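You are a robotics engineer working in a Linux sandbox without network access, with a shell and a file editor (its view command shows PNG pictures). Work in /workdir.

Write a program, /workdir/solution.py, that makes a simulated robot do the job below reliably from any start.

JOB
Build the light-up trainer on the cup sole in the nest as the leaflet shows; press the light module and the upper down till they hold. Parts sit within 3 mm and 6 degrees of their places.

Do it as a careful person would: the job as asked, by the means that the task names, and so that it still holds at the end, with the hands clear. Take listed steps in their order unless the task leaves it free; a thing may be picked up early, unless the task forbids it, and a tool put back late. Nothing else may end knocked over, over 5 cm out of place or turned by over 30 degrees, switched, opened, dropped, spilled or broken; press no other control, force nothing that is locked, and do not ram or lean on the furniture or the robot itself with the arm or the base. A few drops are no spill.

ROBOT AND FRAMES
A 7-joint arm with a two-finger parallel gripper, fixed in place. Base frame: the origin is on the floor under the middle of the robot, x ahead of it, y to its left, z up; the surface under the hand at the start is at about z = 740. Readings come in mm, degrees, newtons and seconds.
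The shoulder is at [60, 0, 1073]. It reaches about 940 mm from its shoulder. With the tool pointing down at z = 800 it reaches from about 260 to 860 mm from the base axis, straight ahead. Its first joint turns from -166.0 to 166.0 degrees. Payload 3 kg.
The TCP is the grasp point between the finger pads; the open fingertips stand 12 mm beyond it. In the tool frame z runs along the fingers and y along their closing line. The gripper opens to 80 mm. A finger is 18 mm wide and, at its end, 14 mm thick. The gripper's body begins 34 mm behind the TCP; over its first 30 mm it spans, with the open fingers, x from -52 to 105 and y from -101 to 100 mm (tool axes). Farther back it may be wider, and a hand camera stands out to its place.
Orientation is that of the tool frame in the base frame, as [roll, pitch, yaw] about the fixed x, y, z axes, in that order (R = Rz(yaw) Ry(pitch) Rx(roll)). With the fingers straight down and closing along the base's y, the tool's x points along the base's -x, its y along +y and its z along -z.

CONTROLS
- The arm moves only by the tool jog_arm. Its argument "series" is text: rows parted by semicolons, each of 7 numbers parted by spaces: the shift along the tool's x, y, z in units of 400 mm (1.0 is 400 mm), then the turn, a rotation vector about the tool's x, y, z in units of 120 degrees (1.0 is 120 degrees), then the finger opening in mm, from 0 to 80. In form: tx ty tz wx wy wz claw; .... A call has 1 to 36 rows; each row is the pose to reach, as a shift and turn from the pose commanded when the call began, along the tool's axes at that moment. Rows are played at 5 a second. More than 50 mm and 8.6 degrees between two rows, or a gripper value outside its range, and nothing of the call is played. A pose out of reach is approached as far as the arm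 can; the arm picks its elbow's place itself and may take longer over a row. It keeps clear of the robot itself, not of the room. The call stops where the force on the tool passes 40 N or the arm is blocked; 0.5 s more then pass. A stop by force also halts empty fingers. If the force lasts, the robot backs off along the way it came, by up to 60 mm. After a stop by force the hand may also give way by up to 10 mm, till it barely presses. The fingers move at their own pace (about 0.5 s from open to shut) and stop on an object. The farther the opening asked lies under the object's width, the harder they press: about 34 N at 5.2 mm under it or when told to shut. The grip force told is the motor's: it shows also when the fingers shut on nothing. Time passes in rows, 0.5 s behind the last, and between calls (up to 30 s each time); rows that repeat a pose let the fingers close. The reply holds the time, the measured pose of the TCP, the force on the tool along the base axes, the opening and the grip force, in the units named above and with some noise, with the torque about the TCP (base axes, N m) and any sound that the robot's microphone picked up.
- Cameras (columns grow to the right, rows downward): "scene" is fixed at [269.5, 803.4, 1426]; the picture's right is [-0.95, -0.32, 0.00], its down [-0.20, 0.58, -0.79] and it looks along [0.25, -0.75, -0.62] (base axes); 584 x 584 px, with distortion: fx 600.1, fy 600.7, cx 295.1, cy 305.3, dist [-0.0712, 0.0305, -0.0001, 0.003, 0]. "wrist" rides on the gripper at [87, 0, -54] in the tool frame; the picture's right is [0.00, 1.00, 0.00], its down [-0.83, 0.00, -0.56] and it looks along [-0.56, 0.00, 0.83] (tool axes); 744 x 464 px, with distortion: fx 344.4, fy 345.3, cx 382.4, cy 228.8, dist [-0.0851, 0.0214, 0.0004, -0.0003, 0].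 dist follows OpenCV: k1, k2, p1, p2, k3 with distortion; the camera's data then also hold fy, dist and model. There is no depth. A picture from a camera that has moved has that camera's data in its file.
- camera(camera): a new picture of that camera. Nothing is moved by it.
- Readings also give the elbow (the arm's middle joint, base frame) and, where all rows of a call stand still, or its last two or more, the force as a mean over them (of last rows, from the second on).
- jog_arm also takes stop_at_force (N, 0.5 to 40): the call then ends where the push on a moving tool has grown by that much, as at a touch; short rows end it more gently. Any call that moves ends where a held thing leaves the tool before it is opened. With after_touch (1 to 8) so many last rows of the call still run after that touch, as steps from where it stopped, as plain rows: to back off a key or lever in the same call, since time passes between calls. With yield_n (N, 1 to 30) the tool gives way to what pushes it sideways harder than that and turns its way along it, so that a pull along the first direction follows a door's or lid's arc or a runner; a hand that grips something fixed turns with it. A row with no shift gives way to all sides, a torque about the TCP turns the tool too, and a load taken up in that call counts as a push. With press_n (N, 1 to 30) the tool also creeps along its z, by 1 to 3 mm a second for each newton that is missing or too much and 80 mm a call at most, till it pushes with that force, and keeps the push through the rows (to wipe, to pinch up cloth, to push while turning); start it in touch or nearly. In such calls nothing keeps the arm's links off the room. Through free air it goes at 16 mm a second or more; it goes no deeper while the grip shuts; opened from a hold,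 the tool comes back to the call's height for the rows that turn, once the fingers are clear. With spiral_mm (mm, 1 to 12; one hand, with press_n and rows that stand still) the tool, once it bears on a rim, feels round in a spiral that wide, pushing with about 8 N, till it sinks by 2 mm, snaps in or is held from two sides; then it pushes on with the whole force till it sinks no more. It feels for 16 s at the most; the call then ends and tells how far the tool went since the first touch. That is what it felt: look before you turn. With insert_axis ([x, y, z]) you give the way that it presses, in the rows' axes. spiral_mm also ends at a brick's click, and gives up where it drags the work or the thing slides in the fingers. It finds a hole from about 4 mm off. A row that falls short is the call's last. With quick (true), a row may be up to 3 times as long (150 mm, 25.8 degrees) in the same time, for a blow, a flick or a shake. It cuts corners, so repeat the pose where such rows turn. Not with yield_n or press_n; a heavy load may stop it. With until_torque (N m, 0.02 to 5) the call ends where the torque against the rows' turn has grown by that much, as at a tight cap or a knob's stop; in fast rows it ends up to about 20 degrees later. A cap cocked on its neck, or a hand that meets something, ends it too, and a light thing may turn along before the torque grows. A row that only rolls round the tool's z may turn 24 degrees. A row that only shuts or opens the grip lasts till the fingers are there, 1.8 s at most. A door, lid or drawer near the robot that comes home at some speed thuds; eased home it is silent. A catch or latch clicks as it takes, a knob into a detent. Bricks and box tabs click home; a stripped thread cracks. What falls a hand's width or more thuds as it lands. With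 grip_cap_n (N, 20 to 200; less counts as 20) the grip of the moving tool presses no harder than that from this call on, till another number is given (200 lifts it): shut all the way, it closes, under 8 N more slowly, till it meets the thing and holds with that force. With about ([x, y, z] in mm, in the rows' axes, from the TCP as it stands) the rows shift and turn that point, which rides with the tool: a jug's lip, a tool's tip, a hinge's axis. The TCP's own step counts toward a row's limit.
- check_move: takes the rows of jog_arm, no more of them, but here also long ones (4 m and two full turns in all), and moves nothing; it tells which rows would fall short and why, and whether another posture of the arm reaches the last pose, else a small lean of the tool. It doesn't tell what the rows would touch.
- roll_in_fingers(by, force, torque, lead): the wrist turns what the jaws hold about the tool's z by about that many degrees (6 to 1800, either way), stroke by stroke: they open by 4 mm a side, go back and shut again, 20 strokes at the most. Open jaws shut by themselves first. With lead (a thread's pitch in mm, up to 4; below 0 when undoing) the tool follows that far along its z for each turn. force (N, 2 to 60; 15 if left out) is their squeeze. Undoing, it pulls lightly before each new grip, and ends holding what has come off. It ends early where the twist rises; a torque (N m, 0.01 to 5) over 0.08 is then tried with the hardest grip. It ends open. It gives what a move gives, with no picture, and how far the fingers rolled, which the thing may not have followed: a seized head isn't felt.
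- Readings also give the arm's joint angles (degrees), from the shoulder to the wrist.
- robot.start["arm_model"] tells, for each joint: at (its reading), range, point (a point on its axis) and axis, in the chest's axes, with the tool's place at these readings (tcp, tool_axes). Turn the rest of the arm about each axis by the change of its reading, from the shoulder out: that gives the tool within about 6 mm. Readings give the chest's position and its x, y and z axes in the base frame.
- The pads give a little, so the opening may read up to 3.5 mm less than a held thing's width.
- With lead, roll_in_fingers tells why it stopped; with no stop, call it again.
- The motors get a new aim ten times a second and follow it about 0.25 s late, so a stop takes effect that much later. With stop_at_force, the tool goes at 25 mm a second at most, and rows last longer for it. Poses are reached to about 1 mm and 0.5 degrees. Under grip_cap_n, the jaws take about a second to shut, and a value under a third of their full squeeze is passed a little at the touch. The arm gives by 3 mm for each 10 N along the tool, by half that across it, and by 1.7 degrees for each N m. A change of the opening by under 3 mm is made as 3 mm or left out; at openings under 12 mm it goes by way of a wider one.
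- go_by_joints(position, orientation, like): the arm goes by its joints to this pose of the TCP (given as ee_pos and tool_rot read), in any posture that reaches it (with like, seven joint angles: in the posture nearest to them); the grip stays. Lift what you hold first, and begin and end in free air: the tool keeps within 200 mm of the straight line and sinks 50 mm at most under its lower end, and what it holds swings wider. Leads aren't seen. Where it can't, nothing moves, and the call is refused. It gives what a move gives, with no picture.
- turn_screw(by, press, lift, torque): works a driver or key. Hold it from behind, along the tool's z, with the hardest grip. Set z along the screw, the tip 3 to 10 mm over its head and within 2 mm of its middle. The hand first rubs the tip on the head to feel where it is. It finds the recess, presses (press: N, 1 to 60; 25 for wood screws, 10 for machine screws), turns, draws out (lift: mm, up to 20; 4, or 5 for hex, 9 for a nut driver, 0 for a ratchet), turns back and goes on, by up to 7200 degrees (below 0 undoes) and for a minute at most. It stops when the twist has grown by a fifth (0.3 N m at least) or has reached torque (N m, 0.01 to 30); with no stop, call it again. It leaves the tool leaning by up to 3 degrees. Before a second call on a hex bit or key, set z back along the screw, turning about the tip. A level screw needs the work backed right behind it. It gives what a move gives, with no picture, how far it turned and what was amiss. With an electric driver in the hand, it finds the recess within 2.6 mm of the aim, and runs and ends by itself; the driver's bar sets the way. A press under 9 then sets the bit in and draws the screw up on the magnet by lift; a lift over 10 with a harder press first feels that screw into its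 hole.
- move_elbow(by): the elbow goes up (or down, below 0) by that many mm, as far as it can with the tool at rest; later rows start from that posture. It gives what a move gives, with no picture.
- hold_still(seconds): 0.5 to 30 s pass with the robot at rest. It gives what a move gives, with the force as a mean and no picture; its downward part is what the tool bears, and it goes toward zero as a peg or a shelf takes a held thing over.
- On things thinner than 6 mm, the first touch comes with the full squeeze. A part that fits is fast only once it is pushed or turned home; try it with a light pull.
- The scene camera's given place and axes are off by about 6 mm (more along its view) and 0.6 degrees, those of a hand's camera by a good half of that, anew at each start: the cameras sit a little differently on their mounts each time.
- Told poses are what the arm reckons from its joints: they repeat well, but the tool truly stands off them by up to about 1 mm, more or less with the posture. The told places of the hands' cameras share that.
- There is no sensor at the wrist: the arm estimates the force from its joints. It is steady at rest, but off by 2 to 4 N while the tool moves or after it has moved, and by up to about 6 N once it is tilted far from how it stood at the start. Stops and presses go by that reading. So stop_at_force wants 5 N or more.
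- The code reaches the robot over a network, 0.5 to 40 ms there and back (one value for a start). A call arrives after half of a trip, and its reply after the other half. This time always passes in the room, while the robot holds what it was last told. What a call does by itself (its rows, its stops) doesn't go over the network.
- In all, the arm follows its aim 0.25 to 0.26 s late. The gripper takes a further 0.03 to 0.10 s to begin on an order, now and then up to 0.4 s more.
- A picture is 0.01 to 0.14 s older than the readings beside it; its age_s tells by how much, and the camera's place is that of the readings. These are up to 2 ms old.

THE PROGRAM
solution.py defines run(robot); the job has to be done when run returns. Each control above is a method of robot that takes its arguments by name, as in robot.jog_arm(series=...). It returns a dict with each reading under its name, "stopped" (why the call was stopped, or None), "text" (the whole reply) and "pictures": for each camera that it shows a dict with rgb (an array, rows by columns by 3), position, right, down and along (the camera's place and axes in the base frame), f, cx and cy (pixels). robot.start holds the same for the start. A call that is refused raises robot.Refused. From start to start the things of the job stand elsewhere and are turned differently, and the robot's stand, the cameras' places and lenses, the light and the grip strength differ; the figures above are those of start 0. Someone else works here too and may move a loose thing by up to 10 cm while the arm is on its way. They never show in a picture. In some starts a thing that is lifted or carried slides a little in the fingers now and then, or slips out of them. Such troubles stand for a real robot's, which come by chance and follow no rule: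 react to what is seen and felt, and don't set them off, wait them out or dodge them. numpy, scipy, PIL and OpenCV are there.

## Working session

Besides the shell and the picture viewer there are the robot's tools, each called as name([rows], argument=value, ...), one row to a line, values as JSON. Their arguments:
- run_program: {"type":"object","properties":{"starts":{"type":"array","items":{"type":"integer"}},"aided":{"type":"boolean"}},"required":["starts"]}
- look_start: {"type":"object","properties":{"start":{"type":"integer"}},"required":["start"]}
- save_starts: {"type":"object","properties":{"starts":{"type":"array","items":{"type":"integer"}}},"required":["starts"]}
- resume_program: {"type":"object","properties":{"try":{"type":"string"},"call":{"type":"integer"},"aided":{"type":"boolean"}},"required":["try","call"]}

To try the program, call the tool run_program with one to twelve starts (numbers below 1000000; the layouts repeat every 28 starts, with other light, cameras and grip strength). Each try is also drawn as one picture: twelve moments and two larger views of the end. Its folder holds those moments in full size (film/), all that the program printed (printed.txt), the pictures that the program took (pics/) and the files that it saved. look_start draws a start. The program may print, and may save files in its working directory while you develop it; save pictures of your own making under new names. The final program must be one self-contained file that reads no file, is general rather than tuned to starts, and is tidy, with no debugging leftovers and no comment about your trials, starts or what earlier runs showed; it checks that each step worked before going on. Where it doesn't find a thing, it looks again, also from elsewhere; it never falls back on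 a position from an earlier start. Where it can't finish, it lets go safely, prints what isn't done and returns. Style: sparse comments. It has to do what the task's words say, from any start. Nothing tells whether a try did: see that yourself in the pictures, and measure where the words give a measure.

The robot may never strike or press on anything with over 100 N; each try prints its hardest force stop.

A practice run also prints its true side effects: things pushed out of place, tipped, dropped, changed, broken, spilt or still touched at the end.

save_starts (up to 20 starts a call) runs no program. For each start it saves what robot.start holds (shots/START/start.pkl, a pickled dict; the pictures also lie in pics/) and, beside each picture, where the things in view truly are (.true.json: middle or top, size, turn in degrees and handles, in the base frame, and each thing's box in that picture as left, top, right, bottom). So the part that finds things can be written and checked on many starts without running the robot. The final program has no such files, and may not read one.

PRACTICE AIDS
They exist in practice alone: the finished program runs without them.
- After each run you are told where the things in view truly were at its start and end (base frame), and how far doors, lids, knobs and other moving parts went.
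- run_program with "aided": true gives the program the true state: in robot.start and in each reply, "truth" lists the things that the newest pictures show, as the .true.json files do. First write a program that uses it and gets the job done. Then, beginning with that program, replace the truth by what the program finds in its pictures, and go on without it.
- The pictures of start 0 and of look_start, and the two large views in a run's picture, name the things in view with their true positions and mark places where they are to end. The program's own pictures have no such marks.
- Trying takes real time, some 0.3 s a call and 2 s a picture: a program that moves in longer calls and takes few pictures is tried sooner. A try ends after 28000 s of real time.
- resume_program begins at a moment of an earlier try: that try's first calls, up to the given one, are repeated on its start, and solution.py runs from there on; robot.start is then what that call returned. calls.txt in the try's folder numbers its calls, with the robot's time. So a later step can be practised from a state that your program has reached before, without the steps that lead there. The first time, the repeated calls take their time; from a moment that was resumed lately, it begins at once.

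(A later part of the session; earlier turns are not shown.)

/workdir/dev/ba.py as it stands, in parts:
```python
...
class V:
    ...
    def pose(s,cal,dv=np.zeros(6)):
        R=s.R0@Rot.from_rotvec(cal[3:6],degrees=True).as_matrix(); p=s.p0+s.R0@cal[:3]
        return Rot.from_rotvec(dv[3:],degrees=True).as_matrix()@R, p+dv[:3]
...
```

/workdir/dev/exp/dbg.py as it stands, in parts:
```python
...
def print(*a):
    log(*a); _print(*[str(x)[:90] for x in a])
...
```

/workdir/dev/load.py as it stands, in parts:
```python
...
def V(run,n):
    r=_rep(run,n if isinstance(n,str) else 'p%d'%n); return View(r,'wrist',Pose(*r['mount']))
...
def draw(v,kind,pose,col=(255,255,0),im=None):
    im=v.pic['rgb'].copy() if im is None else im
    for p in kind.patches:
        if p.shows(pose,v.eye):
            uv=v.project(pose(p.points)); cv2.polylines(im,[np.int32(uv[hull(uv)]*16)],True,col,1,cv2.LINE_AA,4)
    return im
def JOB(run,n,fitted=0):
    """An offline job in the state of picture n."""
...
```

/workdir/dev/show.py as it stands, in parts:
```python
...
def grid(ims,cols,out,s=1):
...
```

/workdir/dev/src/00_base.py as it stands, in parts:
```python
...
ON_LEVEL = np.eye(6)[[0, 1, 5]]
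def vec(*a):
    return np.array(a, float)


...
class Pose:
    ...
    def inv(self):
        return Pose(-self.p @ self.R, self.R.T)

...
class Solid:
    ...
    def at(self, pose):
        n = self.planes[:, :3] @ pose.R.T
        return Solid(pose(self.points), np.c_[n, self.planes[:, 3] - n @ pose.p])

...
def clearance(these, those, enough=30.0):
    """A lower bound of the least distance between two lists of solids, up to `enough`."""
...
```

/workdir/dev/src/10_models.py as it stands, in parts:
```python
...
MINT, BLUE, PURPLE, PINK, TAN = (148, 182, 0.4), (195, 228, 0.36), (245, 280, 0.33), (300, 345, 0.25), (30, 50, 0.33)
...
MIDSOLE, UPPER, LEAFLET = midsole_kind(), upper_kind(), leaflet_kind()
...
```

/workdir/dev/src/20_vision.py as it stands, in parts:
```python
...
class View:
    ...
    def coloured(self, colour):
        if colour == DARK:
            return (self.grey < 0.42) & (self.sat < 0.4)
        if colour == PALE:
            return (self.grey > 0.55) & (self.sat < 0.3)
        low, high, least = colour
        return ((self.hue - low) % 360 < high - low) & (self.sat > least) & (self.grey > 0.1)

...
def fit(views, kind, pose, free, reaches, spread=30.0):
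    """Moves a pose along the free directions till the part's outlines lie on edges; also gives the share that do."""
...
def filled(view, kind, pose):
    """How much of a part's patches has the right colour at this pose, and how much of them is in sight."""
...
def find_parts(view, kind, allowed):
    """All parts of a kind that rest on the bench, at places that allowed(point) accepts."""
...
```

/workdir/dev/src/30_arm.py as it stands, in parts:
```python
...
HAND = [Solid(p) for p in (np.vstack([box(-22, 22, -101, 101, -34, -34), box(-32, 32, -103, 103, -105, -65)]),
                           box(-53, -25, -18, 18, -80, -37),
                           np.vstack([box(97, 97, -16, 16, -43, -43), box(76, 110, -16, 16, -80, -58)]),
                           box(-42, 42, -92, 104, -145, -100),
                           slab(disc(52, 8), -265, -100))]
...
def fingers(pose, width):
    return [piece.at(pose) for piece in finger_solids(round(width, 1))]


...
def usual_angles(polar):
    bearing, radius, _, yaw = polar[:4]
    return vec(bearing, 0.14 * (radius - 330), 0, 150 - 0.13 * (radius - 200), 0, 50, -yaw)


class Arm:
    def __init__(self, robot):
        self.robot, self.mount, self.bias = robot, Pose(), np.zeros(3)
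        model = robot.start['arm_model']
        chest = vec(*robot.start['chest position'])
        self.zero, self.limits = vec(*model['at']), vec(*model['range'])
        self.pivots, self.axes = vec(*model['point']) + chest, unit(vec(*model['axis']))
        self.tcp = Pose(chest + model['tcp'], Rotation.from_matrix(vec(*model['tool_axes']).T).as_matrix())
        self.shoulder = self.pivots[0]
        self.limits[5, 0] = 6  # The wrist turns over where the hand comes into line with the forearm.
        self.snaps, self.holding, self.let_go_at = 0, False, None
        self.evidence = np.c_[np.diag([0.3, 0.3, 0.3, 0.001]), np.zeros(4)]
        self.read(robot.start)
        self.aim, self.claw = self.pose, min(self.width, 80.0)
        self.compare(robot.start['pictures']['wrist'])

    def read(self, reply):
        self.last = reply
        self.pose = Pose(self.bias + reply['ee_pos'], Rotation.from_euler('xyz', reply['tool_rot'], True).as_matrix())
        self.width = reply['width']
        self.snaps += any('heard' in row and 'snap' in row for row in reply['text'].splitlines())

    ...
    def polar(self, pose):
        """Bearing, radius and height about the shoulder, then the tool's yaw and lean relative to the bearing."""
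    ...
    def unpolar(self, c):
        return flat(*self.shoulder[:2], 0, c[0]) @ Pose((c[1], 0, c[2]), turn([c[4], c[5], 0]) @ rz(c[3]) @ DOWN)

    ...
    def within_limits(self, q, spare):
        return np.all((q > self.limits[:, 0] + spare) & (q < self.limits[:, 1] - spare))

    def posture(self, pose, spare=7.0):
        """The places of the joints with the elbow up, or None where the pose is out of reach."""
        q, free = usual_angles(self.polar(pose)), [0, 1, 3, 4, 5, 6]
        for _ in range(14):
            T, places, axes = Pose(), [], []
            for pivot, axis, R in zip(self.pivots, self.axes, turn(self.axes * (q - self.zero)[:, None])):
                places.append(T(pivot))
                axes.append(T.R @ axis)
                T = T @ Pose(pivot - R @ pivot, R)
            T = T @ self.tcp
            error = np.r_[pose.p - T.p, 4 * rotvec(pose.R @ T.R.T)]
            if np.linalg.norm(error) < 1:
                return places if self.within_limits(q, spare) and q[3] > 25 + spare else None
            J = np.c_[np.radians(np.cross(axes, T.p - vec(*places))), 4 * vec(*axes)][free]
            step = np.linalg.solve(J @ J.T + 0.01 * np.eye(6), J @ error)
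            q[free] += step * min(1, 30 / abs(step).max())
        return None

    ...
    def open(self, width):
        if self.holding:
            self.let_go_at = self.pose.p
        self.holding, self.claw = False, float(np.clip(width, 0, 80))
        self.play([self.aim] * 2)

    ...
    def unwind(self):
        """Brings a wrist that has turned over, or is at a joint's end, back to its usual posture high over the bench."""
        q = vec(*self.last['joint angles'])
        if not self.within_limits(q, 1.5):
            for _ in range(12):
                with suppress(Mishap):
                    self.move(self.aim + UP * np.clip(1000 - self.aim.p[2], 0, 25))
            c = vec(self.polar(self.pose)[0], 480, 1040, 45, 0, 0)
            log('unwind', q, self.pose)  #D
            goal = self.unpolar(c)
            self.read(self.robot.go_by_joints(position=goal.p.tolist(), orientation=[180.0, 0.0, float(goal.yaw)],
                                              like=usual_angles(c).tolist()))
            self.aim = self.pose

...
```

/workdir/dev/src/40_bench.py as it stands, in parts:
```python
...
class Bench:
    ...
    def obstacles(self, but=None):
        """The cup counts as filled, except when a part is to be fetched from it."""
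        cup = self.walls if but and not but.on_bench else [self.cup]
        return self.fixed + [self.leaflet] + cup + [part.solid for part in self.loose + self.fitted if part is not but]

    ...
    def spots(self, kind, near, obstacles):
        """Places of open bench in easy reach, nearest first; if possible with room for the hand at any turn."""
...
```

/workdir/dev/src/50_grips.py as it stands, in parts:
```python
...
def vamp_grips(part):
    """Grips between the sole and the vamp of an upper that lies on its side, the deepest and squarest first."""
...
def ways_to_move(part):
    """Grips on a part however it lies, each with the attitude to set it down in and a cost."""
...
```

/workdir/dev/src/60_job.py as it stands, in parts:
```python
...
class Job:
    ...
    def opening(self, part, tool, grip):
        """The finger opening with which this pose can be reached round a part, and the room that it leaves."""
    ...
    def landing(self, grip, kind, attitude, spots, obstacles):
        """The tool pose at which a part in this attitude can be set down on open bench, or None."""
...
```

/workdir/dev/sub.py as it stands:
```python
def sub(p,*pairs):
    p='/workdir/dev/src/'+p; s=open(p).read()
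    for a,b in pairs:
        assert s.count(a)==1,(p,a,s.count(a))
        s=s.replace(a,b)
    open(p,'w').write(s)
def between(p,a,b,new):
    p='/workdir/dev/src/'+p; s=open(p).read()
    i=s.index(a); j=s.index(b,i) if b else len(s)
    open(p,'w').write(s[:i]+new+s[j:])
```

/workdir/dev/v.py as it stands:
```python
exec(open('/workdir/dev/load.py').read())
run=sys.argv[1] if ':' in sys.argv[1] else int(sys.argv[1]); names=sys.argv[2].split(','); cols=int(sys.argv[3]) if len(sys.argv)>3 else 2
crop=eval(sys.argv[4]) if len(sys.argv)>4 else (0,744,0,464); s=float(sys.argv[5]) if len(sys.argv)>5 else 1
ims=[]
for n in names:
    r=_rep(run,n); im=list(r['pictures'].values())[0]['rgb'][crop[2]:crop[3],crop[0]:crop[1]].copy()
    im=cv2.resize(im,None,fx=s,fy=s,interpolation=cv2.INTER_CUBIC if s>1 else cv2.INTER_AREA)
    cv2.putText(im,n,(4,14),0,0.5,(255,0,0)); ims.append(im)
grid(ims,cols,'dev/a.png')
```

```bash
cd /workdir; F='strays\|track\|gripped\|hover\|calibr\|nest\|leaflet'; grep -v "$F" runs/041_start17/log.txt | cut -c1-220 | tail -75 | head -22; grep 'leaflet\|calibr' runs/041_start17/log.txt runs/040_start17/log.txt; echo; grep -v "$F\|sits\|felt" runs/041_start22/log.txt | cut -c1-200 | head -90
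```

```text
  555 p65 lower [0. 0.] [-0.39 -0.82 -0.88] tip 3.33
  564 p65 felt [ 44.  -16.    8.4] -0.27 -0.1
  568 p66 sits forefoot pod (-0.3 0.0 0.0 | 0.0 0.0 0.0) 0.62 0.96 [('foref', 43, 19, 0, -157, 0), ('foref', 43, -16, 0, 172, 0), ('cup s', 0, 1, 4, 0, 0)]
  571 p67 examine toe pad [((424.8 405.9 740.0 | 0.0 0.0 148.1), 0.95)]
  576 p68 last look toe pad (-0.7 0.1 0.0 | 0.0 0.0 0.0) [1.   1.   0.87] opening 38.0
  602 p70 lower [0. 0.] [-0.02  0.03 -0.96] tip 3.51
  611 p70 felt [80.   4.1  8.4] -0.32 -0.17
  615 p71 sits toe pad (1.3 0.7 0.0 | 0.0 0.0 -3.1) 0.63 0.98 [('toe p', 80, 5, 0, 0, 0), ('cup s', 1, 1, 4, 0, 0)]
  618 p72 examine midsole [((61.1 680.5 740.0 | 0.0 0.0 -82.4), 1.0)]
  622 p73 last look midsole (0.2 -0.3 0.0 | 0.0 0.0 0.0) [1.   0.91 0.55] opening 56.6
  642 p75 lower [0. 0.] [ 0.59 -0.03  0.24] tip 9.0
  655 p75 felt [65.   0.  16.4] -0.4 -0.99
  663 p75 felt [-70.    0.   16.4] -0.4 -0.39
  667 p76 sits midsole (0.7 0.2 0.0 | 0.0 0.0 0.0) 0.73 1.0 [('midso', 2, 0, 12, 0, 0), ('cup s', 0, 1, 4, 0, 0)]
  673 p77 examine lasted upper [((299.9 851.8 780.5 | 96.0 -5.4 6.1), 0.93)]
  679 p78 examine lasted upper [((199.9 632.6 780.5 | 96.0 -5.4 -172.7), 0.65)]
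  679 p78   refined (299.9 852.1 781.2 | 96.4 -5.1 6.0)
  679 p78 Trouble: the upper cannot be reached
  679 p78   at (-185.6 20.7 188.2 | 180.0 -5.1 -75.5) 0.0 None [('midso', 2, 0, 12, 0, 0), ('cup s', 0, 1, 4, 0, 0)]
  686 p79 examine lasted upper [((300.0 852.0 780.5 | 96.0 -5.4 6.1), 0.93)]
  692 p80 examine lasted upper [((200.1 632.7 780.5 | 96.0 -5.4 -172.7), 0.64)]
  692 p80   refined (300.2 852.1 780.8 | 96.2 -5.1 6.0)
runs/041_start17/log.txt:   23 p6 calibrated (-3.1 -2.1 2.2 | -0.3 -0.1 -0.0) (398.6 605.7 761.7 | 0.0 0.0 -45.0) 0.12660828645400923
runs/041_start17/log.txt:   30 p7 leaflet (4.2 -2.0 0.0 | 0.0 0.0 0.8) [0.81 1.   0.83]
runs/040_start17/log.txt:   23 p6 calibrated (-3.4 -1.5 2.0 | -0.2 -0.0 -0.1) (398.7 605.8 761.7 | 0.0 0.0 -44.9) 0.14778722143264028
runs/040_start17/log.txt:   30 p7 leaflet (4.6 -2.2 0.0 | 0.0 0.0 0.9) [0.81 1.   0.82]

   61 p15 survey [('heel pod', [700.0, -264.0, 748.0], 0, 0.92), ('heel pod', [558.0, -117.0, 748.0], 0, 0.95), ('toe pad', [561.0, -221.0, 748.0], 0, 0.88), ('light module', [484.0, -379.0, 748.0], 0
   66 p16 examine heel pod [((558.2 -117.1 740.0 | 0.0 0.0 -27.4), 0.95)]
   72 p17 last look heel pod (0.4 -0.5 0.0 | 0.0 0.0 0.0) [1.   1.   0.92] opening 36.0
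   98 p19 lower [0. 0.] [-0.1   0.11 -0.4 ] tip 4.07
  120 p21 examine heel pod [((700.4 -263.4 740.0 | 0.0 0.0 -9.3), 0.93), ((663.4 -316.0 740.0 | 0.0 0.0 -32.2), 0.95)]
  122 p22 last look heel pod (-0.2 0.2 0.0 | 0.0 0.0 0.0) [1.   1.   0.87] opening 36.0
  149 p24 lower [0. 0.] [-0.34 -0.24  3.71] tip 7.9
  151 p24   pressed [-0.34 -0.14  2.81] tip 7.0
  170 p26 examine heel pod [((663.8 -315.7 740.0 | 0.0 0.0 -20.7), 0.96)]
  172 p27 last look heel pod (0.2 0.2 0.0 | 0.0 0.0 0.0) [1.   1.   0.92] opening 36.0
  183 p27 missed 11.1 19.95717846477207
  186 p27 Trouble: the fingers missed the heel pod
  186 p27   at (362.6 56.2 46.7 | 179.9 0.0 -140.7) 35.9 None [('heel ', -89, 0, 1, -98, 0), ('heel ', -64, 15, 1, -141, 0), ('cup s', 0, 1, 5, 0, 0)]
  188 p28 examine heel pod [((722.3 -268.7 740.0 | 0.0 0.0 -28.9), 0.94)]
  192 p29 examine heel pod [((722.3 -268.2 740.0 | 0.0 0.0 12.4), 0.96)]
  194 p30 examine heel pod [((722.1 -268.6 740.0 | 0.0 0.0 -7.3), 0.94)]
  199 p31 last look heel pod (0.3 0.2 0.0 | 0.0 0.0 0.0) [1.   1.   0.94] opening 36.0
  226 p33 lower [0. 0.] [0.41 0.07 3.45] tip 8.09
  228 p33   pressed [0.41 0.07 2.35] tip 6.99
  247 p35 examine light bar [((472.0 157.8 740.0 | 0.0 0.0 108.2), 0.67)]
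  251 p36 examine light bar [((472.3 157.5 740.0 | 0.0 0.0 107.6), 0.98)]
  251 p36 shift light bar [ 21. 442. 756.  87. -15.   1.] [ 12. 410. 756. -54.  12.   9.] (-111.8 -138.9 -5.3 | 180.0 -15.0 18.3) 16
  259 p37 last look light bar (0.5 0.3 0.0 | 0.0 0.0 -0.5) [0.99 1.   0.85] opening 24.2
  285 p39 examine light bar [((458.8 87.8 740.0 | 0.0 0.0 138.7), 0.85)]
  285 p39 shift light bar [ 12. 410. 756. -54.  12.   9.] [ 20. 428. 756. -32.   8.  13.] (-38.2 -149.5 -5.3 | -180.0 -15.0 -131.7) 16
  287 p40 last look light bar (-0.0 0.4 0.0 | 0.0 0.0 0.0) [1.   1.   0.87] opening 24.3
  312 p42 examine light bar [((460.8 147.2 740.0 | 0.0 0.0 168.6), 0.85)]
  312 p42 shift light bar [ 20. 429. 756. -32.   8.  13.] [ 12. 411. 756. -24.   6.  14.] (-98.8 -147.3 -5.3 | -180.0 -15.0 -101.7) 16
  314 p43 last look light bar (1.3 0.5 0.0 | 0.0 0.0 -0.2) [1.   1.   0.86] opening 24.3
  339 p45 examine light bar [((460.3 87.5 740.0 | 0.0 0.0 168.8), 0.86)]
  339 p45 shift light bar [ 12. 412. 756. -24.   6.  14.] [  4. 403. 756. -16.   4.  14.] (-39.0 -147.6 -5.3 | -180.0 -15.0 -101.7) 16
  341 p46 last look light bar (1.1 0.2 0.0 | 0.0 0.0 -0.4) [1.   1.   0.88] opening 24.4
  363 p48 examine light bar [((459.3 28.0 740.0 | 0.0 0.0 168.6), 0.88)]
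  363 p48 shift light bar [  4. 403. 756. -16.   4.  14.] [ 12. 411. 756.   6.  -1.  15.] (20.4 -148.2 -5.3 | -180.0 -15.0 -101.7) 16
  366 p49 last look light bar (-0.2 0.2 0.0 | 0.0 0.0 -0.1) [1.   1.   0.89] opening 24.3
  386 p50 Trouble: the light bar cannot be brought into a good place
  386 p50   at (-44.5 -136.5 43.5 | 179.9 -15.0 -71.6) 24.1 None [('cup s', 0, 1, 5, 0, 0)]
  388 p51 examine light bar [((459.1 87.6 740.0 | 0.0 0.0 18.8), 0.84)]
  388 p51 shift light bar [ 13. 408. 756.  95. -15.  -1.] [ 20. 428. 756.  -2.   1.  15.] (-41.8 -151.7 -5.3 | 180.0 -15.0 18.3) 16
  393 p52 last look light bar (-0.2 -0.2 0.0 | 0.0 0.0 -0.2) [0.97 1.   0.88] opening 46.1
  417 p54 examine light bar [((458.7 147.3 740.0 | 0.0 0.0 108.8), 0.78)]
  417 p54 shift light bar [ 21. 425. 756.  87. -15.   1.] [ 12. 411. 756.   6.  -1.  15.] (-101.5 -152.5 -5.3 | 180.0 -15.0 18.3) 16
  421 p55 last look light bar (0.4 -0.2 0.0 | 0.0 0.0 0.2) [1.   1.   0.88] opening 24.4
  449 p57 examine light bar [((459.6 88.0 740.0 | 0.0 0.0 18.8), 0.82)]
  449 p57 shift light bar [ 13. 409. 760.  95. -15.  -1.] [ 20. 429. 760.  -2.   1.  15.] (-43.2 -151.6 -1.4 | 180.0 -15.0 18.3) 16
  453 p58 last look light bar (-0.7 -0.2 0.0 | 0.0 0.0 -0.1) [0.97 1.   0.84] opening 46.1
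  480 p60 examine light bar [((460.4 147.5 740.0 | 0.0 0.0 108.8), 0.8)]
  480 p60 shift light bar [ 20. 429. 756. 178.   1.  15.] [ 28. 559. 756. 110.  14.   5.] (-100.2 -147.8 -5.3 | 180.0 15.0 108.3) 16
  488 p61 last look light bar (-0.1 0.9 0.0 | 0.0 0.0 -0.6) [0.91 1.   0.58] opening 46.1
  513 p63 examine light bar [((549.4 267.5 740.0 | 0.0 0.0 49.1), 0.86)]
  516 p64 last look light bar (0.1 -0.4 0.0 | 0.0 0.0 -0.3) [0.94 1.   0.85] opening 46.0
  535 p66 lower [0. 0.] [-0.12 -0.24  4.09] tip 8.23
  537 p66   pressed [ 0.08 -0.24  2.99] tip 7.13
  562 p68 examine light bar [((829.7 -331.0 740.0 | 0.0 0.0 66.7), 0.96)]
  562 p68 shift light bar [-23. 836. 756.  23.   6. -14.] [-21. 683. 756. -69. -14.  -5.] (377.0 219.2 -5.3 | 180.0 15.0 -89.8) 16
  570 p69 last look light bar (0.4 -0.7 0.0 | 0.0 0.0 -1.0) [0.93 1.   0.84] opening 45.8
  597 p71 examine light bar [((698.8 -242.2 740.0 | 0.0 0.0 156.9), 0.81)]
  601 p72 last look light bar (-0.2 0.3 0.0 | 0.0 0.0 -0.5) [0.92 1.   0.89] opening 46.0
  630 p74 lower [0. 0.] [ 0.17 -0.14  3.85] tip 8.15
  632 p74   pressed [ 0.47 -0.03  2.75] tip 7.05
  650 p76 examine light module [((483.9 -378.7 740.0 | 0.0 0.0 23.8), 0.96)]
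  652 p77 last look light module (0.2 0.2 0.0 | 0.0 0.0 -0.2) [0.79 1.   0.97] opening 44.0
  680 p79 lower [0. 0.] [0.09 0.36 1.29] tip 5.84
  691 p79 press 12 [-28.91   1.02   9.64] 0
  693 p79 press 22 [-29.11   0.2    8.74] 1
  700 p81 examine arch support [((473.7 -261.5 740.0 | 0.0 0.0 68.2), 0.94)]
  703 p82 last look arch support (0.0 -0.1 0.0 | 0.0 0.0 -0.2) [1.   1.   0.88] opening 34.0
  726 p84 lower [0. 0.] [-0.01  0.82  0.  ] tip 4.44
  743 p86 examine forefoot pod [((435.8 -161.8 740.0 | 0.0 0.0 -11.3), 0.94)]
  743 p86 shift forefoot pod [-24. 411. 756. 142.   9.  12.] [-17. 418. 756. 105.  14.   4.] (211.5 -172.7 -5.3 | 180.0 15.0 28.1) 16
  750 p87 last look forefoot pod (-1.1 0.5 0.0 | 0.0 0.0 0.0) [1.   1.   0.57] opening 35.9
  774 p89 examine forefoot pod [((458.9 -120.7 740.0 | 0.0 0.0 41.2), 0.95)]
  774 p89 shift forefoot pod [-17. 416. 756. 109. -14.  -5.] [ -9. 405. 756.  71. -14.   5.] (166.0 -150.8 -5.3 | 180.0 -15.0 2.1) 16
  776 p90 last look forefoot pod (-0.1 0.0 0.0 | 0.0 0.0 0.0) [1.   1.   0.83] opening 35.9
  797 p92 examine forefoot pod [((739.4 -21.5 740.0 | 0.0 0.0 18.0), 0.98), ((459.1 -62.0 740.0 | 0.0 0.0 37.4), 0.96)]
  797 p92 shift forefoot pod [ -9. 406. 756. 131.  11.  10.] [-17. 419. 756. 109.  14.   5.] (111.6 -149.4 -5.3 | 180.0 15.0 32.1) 16
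  802 p93 last look forefoot pod (-0.3 0.2 0.0 | 0.0 0.0 0.0) [1.   1.   0.48] opening 35.9
  824 p95 examine forefoot pod [((459.3 -122.1 740.0 | 0.0 0.0 7.2), 0.96)]
  824 p95 shift forefoot pod [-17. 419. 756. 131.  11.  10.] [ -9. 404. 756.  93.  15.   1.] (171.9 -149.4 -5.3 | 180.0 15.0 24.1) 16
  827 p96 last look forefoot pod (-0.6 0.5 0.0 | 0.0 0.0 0.0) [1.  1.  0.6] opening 35.9
  854 p98 examine forefoot pod [((459.2 -61.0 740.0 | 0.0 0.0 39.2), 0.97)]
  854 p98 shift forefoot pod [ -9. 404. 756.  99.  15.   2.] [-17. 419. 756. 107.  14.   4.] (111.0 -150.6 -5.3 | 180.0 15.0 0.1) 16
  858 p99 last look forefoot pod (0.4 0.6 0.0 | 0.0 0.0 0.0) [1.   1.   0.62] opening 35.9
  878 p100 Trouble: the forefoot pod cannot be brought into a good place
  878 p100   at (184.7 -149.8 42.4 | -180.0 15.1 0.0) 36.3 None [('cup s', 0, 1, 5, 0, 0)]
  882 p101 examine forefoot pod [((459.8 -123.0 740.0 | 0.0 0.0 -37.6), 0.97)]
  882 p101 shift forefoot pod [-18. 418. 760.  76.  15.  -4.] [-25. 440. 760. 113.  14.   6.] (173.5 -151.6 -1.4 | 180.0 15.0 -31.9) 16
  886 p102 last look forefoot pod (0.3 0.9 0.0 | 0.0 0.0 0.0) [1.   1.   0.66] opening 35.9
  909 p104 examine forefoot pod [((739.6 -21.0 740.0 | 0.0 0.0 23.3), 0.96), ((459.3 -183.3 740.0 | 0.0 0.0 38.9), 0.97)]
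  909 p104 shift forefoot pod [-25. 443. 760.  13.  -3.  15.] [-31. 468. 760.  79. -15.   3.] (231.6 -146.9 -1.4 | -180.0 -15.0 -101.9) 16
```

```bash
cd /workdir; python - <<'E'
exec(open('dev/sub.py').read())
sub('30_arm.py',
("""        self.limits[5, 0] = 6  # The wrist turns over where the hand comes into line with the forearm.
""",""),
("""                return places if self.within_limits(q, spare) and q[3] > 25 + spare else None
""","""                # The wrist turns over where a hand that leans sideways comes into line with the forearm.
                steady = q[3] > 25 + spare and (q[5] > 6 + spare or abs(polar[4]) < 2)
                return places if steady and self.within_limits(q, spare) else None
"""),
("""        q, free = usual_angles(self.polar(pose)), [0, 1, 3, 4, 5, 6]
""","""        polar = self.polar(pose)
        q, free = usual_angles(polar), [0, 1, 3, 4, 5, 6]
"""),
("        if not self.within_limits(q, 1.5):","        if abs(q[4]) > 120 or not self.within_limits(q, 1.5):"))
E
cat > dev/t45.py <<'E'
exec(open('/workdir/dev/layouts.py').read())
j=JOB('41:17',78); arm=j.arm
print(arm.limits)
for r in range(300,520,20): print(r,[arm.posture(arm.unpolar(vec(0,r,756,y,0,0))) is not None for y in (-90,0,90,180)],end='; ')
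print()
part=[p for p in j.bench.loose if p.kind is UPPER][0]
print(j.bench.frame.inv@part.pose, [round(clearance([part.solid],[o],100)) for o in j.bench.obstacles(part)])
obst=j.bench.obstacles(part); spots=j.bench.spots(UPPER,part.middle,obst); print(len(spots))
for grip,att,c in sorted(ways_to_move(part),key=lambda m:m[2]):
    t=part.pose@grip.pose
    print(round(c),arm.polar(t).round(),'post',arm.posture(t) is not None,'fing',np.round([clearance(fingers(t,74),[o],30) for o in obst]),'hand',np.round([clearance([h.at(t) for h in HAND],[o],30) for o in obst]),j.opening(part,t,grip))
grips=[g for g in vamp_grips(part) if j.opening(part,part.pose@g.pose,g)[0]]; print(len(grips))
E
python dev/t45.py | cut -c1-200; python dev/v.py 41:17 p77,p78 2
```

```text
[[-164.  164.]
 [ -99.   99.]
 [-164.  164.]
 [   6.  174.]
 [-164.  164.]
 [ -33.  179.]
 [-209.  119.]]
300 [False, False, False, False]; 320 [True, True, True, True]; 340 [True, True, True, True]; 360 [True, True, True, True]; 380 [True, True, True, True]; 400 [True, True, True, True]; 420 [True, True,
(-242.6 105.5 40.5 | 96.0 -5.4 50.8) [0, 100, 100, 22, 41, 43, 61, 100, 100, 77, 100, 100, 100, 100, 100, 100, 100, 100, 100, 69]
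82
16 [ 76. 757. 763.  23.  13. -46.] post False fing [ 5. 30. 30.  3.  4. 30. 18. 30. 30. 30. 30. 30. 30. 30. 30. 30. 30. 30. 30. 26.] hand [-21.  30.  30.  -9.  -1.  30.  -4.  30.  30.  15.  22.  20.  
16 [ 76. 757. 763. 203.  13. -46.] post False fing [ 5. 30. 30.  3.  4. 30. 18. 30. 30. 30. 30. 30. 30. 30. 30. 30. 30. 30. 30. 26.] hand [ 8. 30. 30. -3. -7. 30. -4. 30. 30. 15. 22. 20. 30. 30. 30. 3
18 [ 76. 757. 763.  23.  10. -40.] post False fing [ 4. 30. 30.  3.  4. 30. 20. 30. 30. 30. 30. 30. 30. 30. 30. 30. 30. 30. 30. 28.] hand [-8. 30. 30. -7.  1. 30.  2. 30. 30. 22. 30. 30. 30. 30. 30. 3
18 [ 76. 757. 763. 203.  10. -40.] post False fing [ 4. 30. 30.  3.  4. 30. 20. 30. 30. 30. 30. 30. 30. 30. 30. 30. 30. 30. 30. 28.] hand [16. 30. 30.  4. -6. 30.  2. 30. 30. 22. 30. 30. 30. 30. 30. 3
22 [ 76. 757. 763.  22.   6. -31.] post False fing [ 4. 30. 30.  3.  7. 30. 24. 30. 30. 30. 30. 30. 30. 30. 30. 30. 30. 30. 30. 30.] hand [10. 30. 30. -2.  2. 30. 10. 30. 30. 30. 30. 30. 30. 30. 30. 3
22 [ 76. 757. 763. 202.   6. -31.] post False fing [ 4. 30. 30.  3.  7. 30. 24. 30. 30. 30. 30. 30. 30. 30. 30. 30. 30. 30. 30. 30.] hand [27. 30. 30. 16.  4. 30. 10. 30. 30. 30. 30. 30. 30. 30. 30. 3
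26 [ 76. 757. 763.  26.   5. -50.] post False fing [-4. 30. 30.  7. 16. 30. 19. 30. 30. 30. 30. 30. 30. 30. 30. 30. 30. 30. 30. 29.] hand [-22.  30.  30. -12.  -4.  30. -12.  30.  30.  27.  30.  30.  
26 [ 76. 757. 763. 206.   5. -50.] post False fing [-4. 30. 30.  7. 16. 30. 19. 30. 30. 30. 30. 30. 30. 30. 30. 30. 30. 30. 30. 29.] hand [  3.  30.  30.  -6.  -7.  30. -11.  30.  30.  27.  30.  30.  
26 [ 76. 757. 763.  20.  21. -43.] post True fing [ 5. 30. 30.  3.  1. 30. 18. 30. 30. 30. 30. 30. 30. 30. 30. 30. 30. 30. 30. 25.] hand [-20.  30.  30.  -8.  -1.  30. -16.  30.  30.   4.   7.  20.  2
26 [ 76. 757. 763. 200.  21. -43.] post False fing [ 5. 30. 30.  3.  1. 30. 18. 30. 30. 30. 30. 30. 30. 30. 30. 30. 30. 30. 30. 25.] hand [  8.  30.  30.  -3.  -9.  30. -16.  30.  30.   4.   7.  20.  
26 [ 76. 757. 763.  21.   1. -19.] post True fing [ 5. 30. 30.  3. 12. 30. 30. 30. 30. 30. 30. 30. 30. 30. 30. 30. 30. 30. 30. 30.] hand [30. 30. 30. 22. 10. 30. 19. 30. 30. 30. 30. 30. 30. 30. 30. 30
26 [ 76. 757. 763. 201.   1. -19.] post False fing [ 5. 30. 30.  3. 12. 30. 30. 30. 30. 30. 30. 30. 30. 30. 30. 30. 30. 30. 30. 30.] hand [30. 30. 30. 29. 17. 30. 19. 30. 30. 30. 30. 30. 30. 30. 30. 3
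28 [ 76. 757. 763.  25.   2. -43.] post False fing [-4. 30. 30.  3. 14. 30. 23. 30. 30. 30. 30. 30. 30. 30. 30. 30. 30. 30. 30. 30.] hand [-11.  30.  30.  -7.   1.  30.  -3.  30.  30.  30.  30.  30.  
28 [ 76. 757. 763. 205.   2. -43.] post False fing [-4. 30. 30.  3. 14. 30. 23. 30. 30. 30. 30. 30. 30. 30. 30. 30. 30. 30. 30. 30.] hand [ 8. 30. 30.  1. -5. 30.  1. 30. 30. 30. 30. 30. 30. 30. 30. 3
28 [ 76. 757. 763.  20.  19. -37.] post True fing [ 5. 30. 30.  3.  2. 30. 19. 30. 30. 30. 30. 30. 30. 30. 30. 30. 30. 30. 30. 27.] hand [-8. 30. 30. -8.  0. 30. -9. 30. 30. 11. 15. 29. 30. 30. 30. 30
28 [ 76. 757. 763. 200.  19. -37.] post False fing [ 5. 30. 30.  3.  2. 30. 19. 30. 30. 30. 30. 30. 30. 30. 30. 30. 30. 30. 30. 27.] hand [16. 30. 30.  5. -7. 30. -9. 30. 30. 11. 15. 29. 30. 30. 30. 3
30 [ 76. 757. 763.  21.  -3.  -8.] post True fing [ 6. 30. 30.  4. 17. 30. 30. 30. 30. 30. 30. 30. 30. 30. 30. 30. 30. 30. 30. 30.] hand [30. 30. 30. 30. 23. 30. 27. 30. 30. 30. 30. 30. 30. 30. 30. 30
30 [ 76. 757. 763. 201.  -3.  -8.] post True fing [ 6. 30. 30.  4. 17. 30. 30. 30. 30. 30. 30. 30. 30. 30. 30. 30. 30. 30. 30. 30.] hand [30. 30. 30. 30. 23. 30. 27. 30. 30. 30. 30. 30. 30. 30. 30. 30
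32 [ 76. 757. 763.  24.  -2. -34.] post False fing [-4. 30. 30.  3. 11. 30. 28. 30. 30. 30. 30. 30. 30. 30. 30. 30. 30. 30. 30. 30.] hand [ 7. 30. 30. -3.  5. 30. 13. 30. 30. 30. 30. 30. 30. 30. 30. 3
32 [ 76. 757. 763. 204.  -2. -34.] post False fing [-4. 30. 30.  3. 11. 30. 28. 30. 30. 30. 30. 30. 30. 30. 30. 30. 30. 30. 30. 30.] hand [14. 30. 30.  6.  0. 30. 16. 30. 30. 30. 30. 30. 30. 30. 30. 3
32 [ 76. 757. 763.  20.  15. -27.] post True fing [ 5. 30. 30.  3.  5. 30. 23. 30. 30. 30. 30. 30. 30. 30. 30. 30. 30. 30. 30. 30.] hand [10. 30. 30. -1. -1. 30.  0. 30. 30. 22. 27. 30. 30. 30. 30. 30
32 [ 76. 757. 763. 200.  15. -27.] post False fing [ 5. 30. 30.  3.  5. 30. 23. 30. 30. 30. 30. 30. 30. 30. 30. 30. 30. 30. 30. 30.] hand [27. 30. 30. 16.  4. 30.  0. 30. 30. 22. 27. 30. 30. 30. 30. 3
34 [ 76. 757. 763.  20.  -7.   4.] post True fing [ 6. 30. 30.  7. 21. 30. 30. 30. 30. 30. 30. 30. 30. 30. 30. 30. 30. 30. 30. 30.] hand [30 30 30 30 30 30 30 30 30 30 30 30 30 30 30 30 30 30 30 30] (
34 [ 76. 757. 763. 200.  -7.   4.] post True fing [ 6. 30. 30.  7. 21. 30. 30. 30. 30. 30. 30. 30. 30. 30. 30. 30. 30. 30. 30. 30.] hand [30 30 30 30 30 30 30 30 30 30 30 30 30 30 30 30 30 30 30 30] (
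36 [ 76. 757. 763.  30.  -2. -53.] post False fing [-11.  30.  30.  15.  26.  30.  28.  30.  30.  30.  30.  30.  30.  30.  30.  30.  30.  30.  30.  30.] hand [-23.  30.  30. -16.  -8.  30.  -3.  30.  
36 [ 76. 757. 763. 210.  -2. -53.] post False fing [-11.  30.  30.  15.  26.  30.  28.  30.  30.  30.  30.  30.  30.  30.  30.  30.  30.  30.  30.  30.] hand [-14.  30.  30.  -9.  -7.  30.  -3.  30.  
36 [ 76. 757. 763.  16.  29. -41.] post True fing [-3. 30. 30. -6.  1. 30. 18. 30. 30. 30. 30. 30. 30. 30. 30. 30. 30. 30. 30. 26.] hand [-22.  30.  30.  -7. -18.  30. -29.  30.  30.  -8.  -5.   4.  1
36 [ 76. 757. 763. 196.  29. -41.] post False fing [-3. 30. 30. -6.  1. 30. 18. 30. 30. 30. 30. 30. 30. 30. 30. 30. 30. 30. 30. 26.] hand [  5.  30.  30.  -6. -18.  30. -29.  30.  30.  -8.  -5.   1.  
36 [ 76. 757. 763.  22.  -8. -22.] post True fing [-3. 30. 30.  4. 16. 30. 30. 30. 30. 30. 30. 30. 30. 30. 30. 30. 30. 30. 30. 30.] hand [22. 30. 30. 11.  7. 30. 26. 30. 30. 30. 30. 30. 30. 30. 30. 30
36 [ 76. 757. 763. 202.  -8. -22.] post True fing [-3. 30. 30.  4. 16. 30. 30. 30. 30. 30. 30. 30. 30. 30. 30. 30. 30. 30. 30. 30.] hand [22. 30. 30. 11. 10. 30. 26. 30. 30. 30. 30. 30. 30. 30. 30. 30
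36 [ 76. 757. 763.  21.  11. -15.] post True fing [ 6. 30. 30.  4.  9. 30. 28. 30. 30. 30. 30. 30. 30. 30. 30. 30. 30. 30. 30. 30.] hand [30. 30. 30. 23. 11. 30. 12. 30. 30. 30. 30. 30. 30. 30. 30. 30
36 [ 76. 757. 763. 201.  11. -15.] post False fing [ 6. 30. 30.  4.  9. 30. 28. 30. 30. 30. 30. 30. 30. 30. 30. 30. 30. 30. 30. 30.] hand [30. 30. 30. 30. 18. 30. 12. 30. 30. 30. 30. 30. 30. 30. 30. 3
38 [ 76. 757. 763.  28.  -6. -47.] post False fing [-11.  30.  30.  10.  24.  30.  30.  30.  30.  30.  30.  30.  30.  30.  30.  30.  30.  30.  30.  30.] hand [-12.  30.  30.  -9.  -1.  30.  -1.  30.  
38 [ 76. 757. 763. 208.  -6. -47.] post False fing [-11.  30.  30.  10.  24.  30.  30.  30.  30.  30.  30.  30.  30.  30.  30.  30.  30.  30.  30.  30.] hand [-9. 30. 30. -2. -4. 30. -1. 30. 30. 30. 3
38 [ 76. 757. 763.  17.  27. -34.] post True fing [-3. 30. 30. -5.  2. 30. 20. 30. 30. 30. 30. 30. 30. 30. 30. 30. 30. 30. 30. 28.] hand [-10.  30.  30.  -8. -14.  30. -21.  30.  30.   1.   4.  16.  2
38 [ 76. 757. 763. 197.  27. -34.] post False fing [-3. 30. 30. -5.  2. 30. 20. 30. 30. 30. 30. 30. 30. 30. 30. 30. 30. 30. 30. 28.] hand [ 10.  30.  30.  -2. -14.  30. -21.  30.  30.   1.   4.  13.  
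40 [ 76. 757. 763.  20. -12. -11.] post True fing [-2. 30. 30.  3. 20. 30. 30. 30. 30. 30. 30. 30. 30. 30. 30. 30. 30. 30. 30. 30.] hand [28. 30. 30. 30. 28. 30. 30. 30. 30. 30. 30. 30. 30. 30. 30. 30
40 [ 76. 757. 763. 200. -12. -11.] post True fing [-2. 30. 30.  3. 20. 30. 30. 30. 30. 30. 30. 30. 30. 30. 30. 30. 30. 30. 30. 30.] hand [28. 30. 30. 30. 29. 30. 30. 30. 30. 30. 30. 30. 30. 30. 30. 30
40 [ 76. 757. 763.  21.   6.  -4.] post True fing [ 7. 30. 30.  4. 14. 30. 30. 30. 30. 30. 30. 30. 30. 30. 30. 30. 30. 30. 30. 30.] hand [30. 30. 30. 30. 24. 30. 22. 30. 30. 30. 30. 30. 30. 30. 30. 30
40 [ 76. 757. 763. 201.   6.  -4.] post False fing [ 7. 30. 30.  4. 14. 30. 30. 30. 30. 30. 30. 30. 30. 30. 30. 30. 30. 30. 30. 30.] hand [30. 30. 30. 30. 24. 30. 22. 30. 30. 30. 30. 30. 30. 30. 30. 3
42 [ 76. 757. 763.  26. -11. -38.] post False fing [-11.  30.  30.   5.  19.  30.  30.  30.  30.  30.  30.  30.  30.  30.  30.  30.  30.  30.  30.  30.] hand [-3. 30. 30. -0.  8. 30. 27. 30. 30. 30. 3
42 [ 76. 757. 763. 206. -11. -38.] post False fing [-11.  30.  30.   5.  19.  30.  30.  30.  30.  30.  30.  30.  30.  30.  30.  30.  30.  30.  30.  30.] hand [-3. 30. 30.  9.  1. 30. 27. 30. 30. 30. 3
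42 [ 76. 757. 763.  19.  24. -24.] post True fing [-3. 30. 30. -3.  4. 30. 23. 30. 30. 30. 30. 30. 30. 30. 30. 30. 30. 30. 30. 30.] hand [ 7. 30. 30. -4. -7. 30. -9. 30. 30. 13. 17. 30. 30. 30. 30. 30
42 [ 76. 757. 763. 199.  24. -24.] post False fing [-3. 30. 30. -3.  4. 30. 23. 30. 30. 30. 30. 30. 30. 30. 30. 30. 30. 30. 30. 30.] hand [16. 30. 30.  5. -7. 30. -9. 30. 30. 13. 17. 30. 30. 30. 30. 3
44 [ 76. 757. 763.  19. -16.   0.] post True fing [-2. 30. 30.  5. 23. 30. 30. 30. 30. 30. 30. 30. 30. 30. 30. 30. 30. 30. 30. 30.] hand [28. 30. 30. 30. 30. 30. 30. 30. 30. 30. 30. 30. 30. 30. 30. 30
44 [ 76. 757. 763. 199. -16.   0.] post True fing [-2. 30. 30.  5. 23. 30. 30. 30. 30. 30. 30. 30. 30. 30. 30. 30. 30. 30. 30. 30.] hand [28. 30. 30. 30. 30. 30. 30. 30. 30. 30. 30. 30. 30. 30. 30. 30
44 [ 76. 757. 763.  22.   2.   7.] post True fing [ 7. 30. 30.  4. 19. 30. 30. 30. 30. 30. 30. 30. 30. 30. 30. 30. 30. 30. 30. 30.] hand [30. 30. 30. 30. 28. 30. 30. 30. 30. 30. 30. 30. 30. 30. 30. 30
44 [ 76. 757. 763. 202.   2.   7.] post False fing [ 7. 30. 30.  4. 19. 30. 30. 30. 30. 30. 30. 30. 30. 30. 30. 30. 30. 30. 30. 30.] hand [30. 30. 30. 30. 28. 30. 30. 30. 30. 30. 30. 30. 30. 30. 30. 3
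46 [ 76. 757. 763.  23. -17. -26.] post True fing [-11.  30.  30.   5.  20.  30.  30.  30.  30.  30.  30.  30.  30.  30.  30.  30.  30.  30.  30.  30.] hand [ 4. 30. 30. 15. 13. 30. 30. 30. 30. 30. 30
46 [ 76. 757. 763. 203. -17. -26.] post True fing [-11.  30.  30.   5.  20.  30.  30.  30.  30.  30.  30.  30.  30.  30.  30.  30.  30.  30.  30.  30.] hand [ 4. 30. 30. 19. 16. 30. 30. 30. 30. 30. 30
46 [ 76. 757. 763.  20.  20. -12.] post True fing [-2. 30. 30. -2.  8. 30. 29. 30. 30. 30. 30. 30. 30. 30. 30. 30. 30. 30. 30. 30.] hand [23. 30. 30. 12.  0. 30.  5. 30. 30. 27. 30. 30. 30. 30. 30. 30
46 [ 76. 757. 763. 200.  20. -12.] post False fing [-2. 30. 30. -2.  8. 30. 29. 30. 30. 30. 30. 30. 30. 30. 30. 30. 30. 30. 30. 30.] hand [23. 30. 30. 12.  0. 30.  5. 30. 30. 27. 30. 30. 30. 30. 30. 3
50 [ 76. 757. 763.  20. -22. -14.] post True fing [-9. 30. 30.  3. 23. 30. 30. 30. 30. 30. 30. 30. 30. 30. 30. 30. 30. 30. 30. 30.] hand [ 9. 30. 30. 30. 23. 30. 30. 30. 30. 30. 30. 30. 30. 30. 30. 30
50 [ 76. 757. 763. 200. -22. -14.] post True fing [-9. 30. 30.  3. 23. 30. 30. 30. 30. 30. 30. 30. 30. 30. 30. 30. 30. 30. 30. 30.] hand [ 9. 30. 30. 30. 30. 30. 30. 30. 30. 30. 30. 30. 30. 30. 30. 30
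50 [ 76. 757. 763.  22.  16.  -0.] post True fing [-1. 30. 30.  0. 13. 30. 30. 30. 30. 30. 30. 30. 30. 30. 30. 30. 30. 30. 30. 30.] hand [29. 30. 30. 18.  6. 30. 18. 30. 30. 30. 30. 30. 30. 30. 30. 30
50 [ 76. 757. 763. 202.  16.  -0.] post False fing [-1. 30. 30.  0. 13. 30. 30. 30. 30. 30. 30. 30. 30. 30. 30. 30. 30. 30. 30. 30.] hand [29. 30. 30. 18.  6. 30. 18. 30. 30. 30. 30. 30. 30. 30. 30. 3
54 [ 76. 757. 763.  17. -26.  -3.] post True fing [-9. 30. 30.  3. 24. 30. 30. 30. 30. 30. 30. 30. 30. 30. 30. 30. 30. 30. 30. 30.] hand [10. 30. 30. 30. 30. 30. 30. 30. 30. 30. 30. 30. 30. 30. 30. 30
54 [ 76. 757. 763. 197. -26.  -3.] post True fing [-9. 30. 30.  3. 24. 30. 30. 30. 30. 30. 30. 30. 30. 30. 30. 30. 30. 30. 30. 30.] hand [10. 30. 30. 30. 30. 30. 30. 30. 30. 30. 30. 30. 30. 30. 30. 30
54 [ 76. 757. 763.  23.  11.  11.] post True fing [-1. 30. 30.  0. 18. 30. 30. 30. 30. 30. 30. 30. 30. 30. 30. 30. 30. 30. 30. 30.] hand [29. 30. 30. 18.  6. 30. 26. 30. 30. 30. 30. 30. 30. 30. 30. 30
54 [ 76. 757. 763. 203.  11.  11.] post False fing [-1. 30. 30.  0. 18. 30. 30. 30. 30. 30. 30. 30. 30. 30. 30. 30. 30. 30. 30. 30.] hand [29. 30. 30. 18.  6. 30. 24. 30. 30. 30. 30. 30. 30. 30. 30. 3
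0
```

View /workdir/dev/a.png

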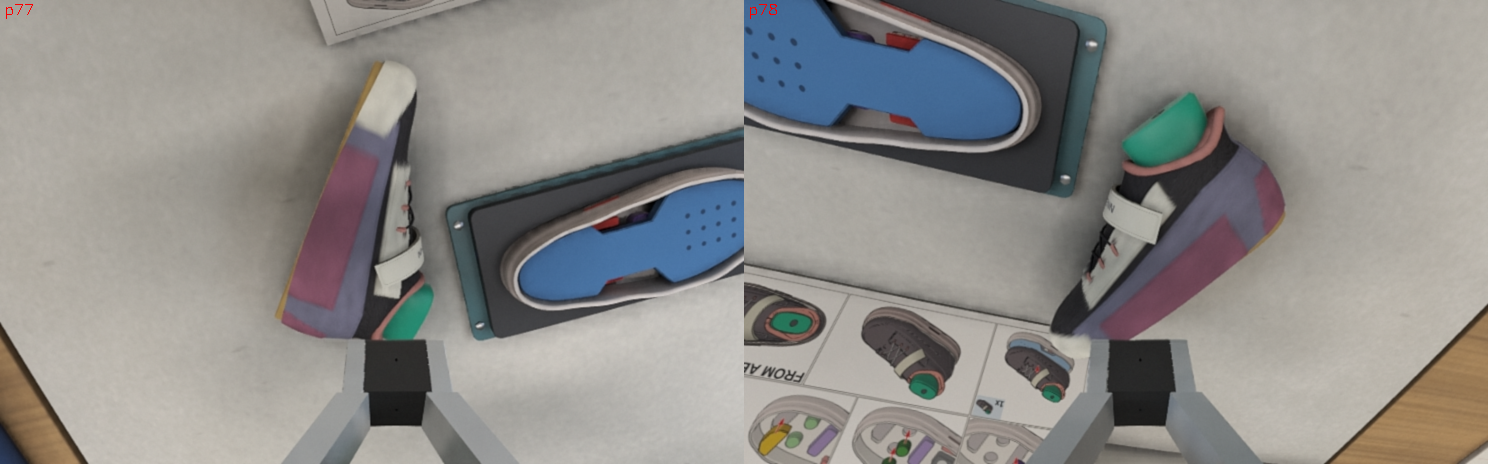

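```bash
cd /workdir; cat > dev/t45.py <<'E'
exec(open('/workdir/dev/layouts.py').read())
j=JOB('41:17',78); arm=j.arm
part=[p for p in j.bench.loose if p.kind is UPPER][0]
obst=j.bench.obstacles(part); spots=j.bench.spots(UPPER,part.middle,obst); print(len(spots), [round(arm.polar(Pose(s))[1]) for s in spots[:40:3]])
for grip,att,c in sorted(ways_to_move(part),key=lambda m:m[2]):
    t=part.pose@grip.pose; o=j.opening(part,t,grip)
    if o[0]:
        l=j.landing(grip,UPPER,att,spots,obst)
        tool=Pose(R=att)@grip.pose
        print(round(c),arm.polar(t).round(),np.round(o,1),'hand low',round(min(piece.at(tool).low[2] for piece in HAND)),l and arm.polar(l).round())
print([(arm.polar(part.pose@g.pose).round().tolist(),arm.posture(part.pose@g.pose) is not None) for g in vamp_grips(part)[:8]])
E
python dev/t45.py | cut -c1-600
```

```text
82 [636, 593, 633, 541, 571, 612, 512, 500, 485, 478, 450, 435, 459, 676]
26 [ 76. 757. 763.  21.   1. -19.] [74.  6.] hand low 75 [ 86. 699. 858. -86.  71.   5.]
30 [ 76. 757. 763.  21.  -3.  -8.] [74.   6.8] hand low 65 [ 86. 699. 858. -86.  83.   6.]
30 [ 76. 757. 763. 201.  -3.  -8.] [74.   6.8] hand low 11 [ 81. 681. 858.  39.  52. -65.]
34 [ 76. 757. 763.  20.  -7.   4.] [79. 10.] hand low 38 [ 87. 575. 858.  63. -85.  43.]
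34 [ 76. 757. 763. 200.  -7.   4.] [79. 10.] hand low -3 None
36 [ 76. 757. 763.  21.  11. -15.] [74.   6.3] hand low 75 [ 87. 575. 858.  54. -57.  43.]
40 [ 76. 757. 763.  21.   6.  -4.] [74.   6.8] hand low 65 [ 86. 699. 858. -95.  83.  -9.]
44 [ 76. 757. 763.  22.   2.   7.] [74.   7.1] hand low 38 [ 84. 573. 858.  88. -95.   6.]
[([70.0, 892.0, 795.0, -62.0, 11.0, -1.0], False), ([70.0, 892.0, 795.0, 118.0, 11.0, -1.0], False), ([70.0, 883.0, 795.0, -63.0, 11.0, -1.0], False), ([70.0, 883.0, 795.0, 117.0, 11.0, -1.0], False), ([71.0, 874.0, 795.0, -65.0, -2.0, -8.0], False), ([71.0, 874.0, 795.0, 115.0, -2.0, -8.0], False), ([70.0, 893.0, 797.0, -62.0, 24.0, 6.0], False), ([70.0, 893.0, 797.0, 118.0, 24.0, 6.0], False)]
```

```bash
cd /workdir; cat > dev/t46.py <<'E'
exec(open('/workdir/dev/layouts.py').read())
j=JOB('41:17',78); v=V('41:17',78)
part=[p for p in j.bench.loose if p.kind is UPPER][0]
print(filled(v,UPPER,part.pose), fit([v],UPPER,part.pose,ON_LEVEL,(14,8,5,3)))
ps=find_parts(v,UPPER,j.bench.within)
for p in ps: print(p.pose,p.score,filled(v,UPPER,p.pose))
im=draw(v,UPPER,part.pose)
for p in ps: draw(v,UPPER,p.pose,(255,0,0),im)
m=np.uint8(v.coloured(MINT))[...,None]*np.uint8([0,255,0])+np.uint8(v.coloured(PINK))[...,None]*np.uint8([255,0,255])
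grid([im,m],2,'dev/a.png')
E
python dev/t46.py
```

```text
(np.float64(0.9447244623655914), np.float64(0.9841269841269842)) ((300.3 852.3 780.5 | 96.0 -5.4 5.7), np.float64(0.7946428571428571))
(199.9 632.6 780.5 | 96.0 -5.4 -172.7) 0.6460623847338991 (np.float64(0.9130434782608695), np.float64(0.5476190476190477))
```

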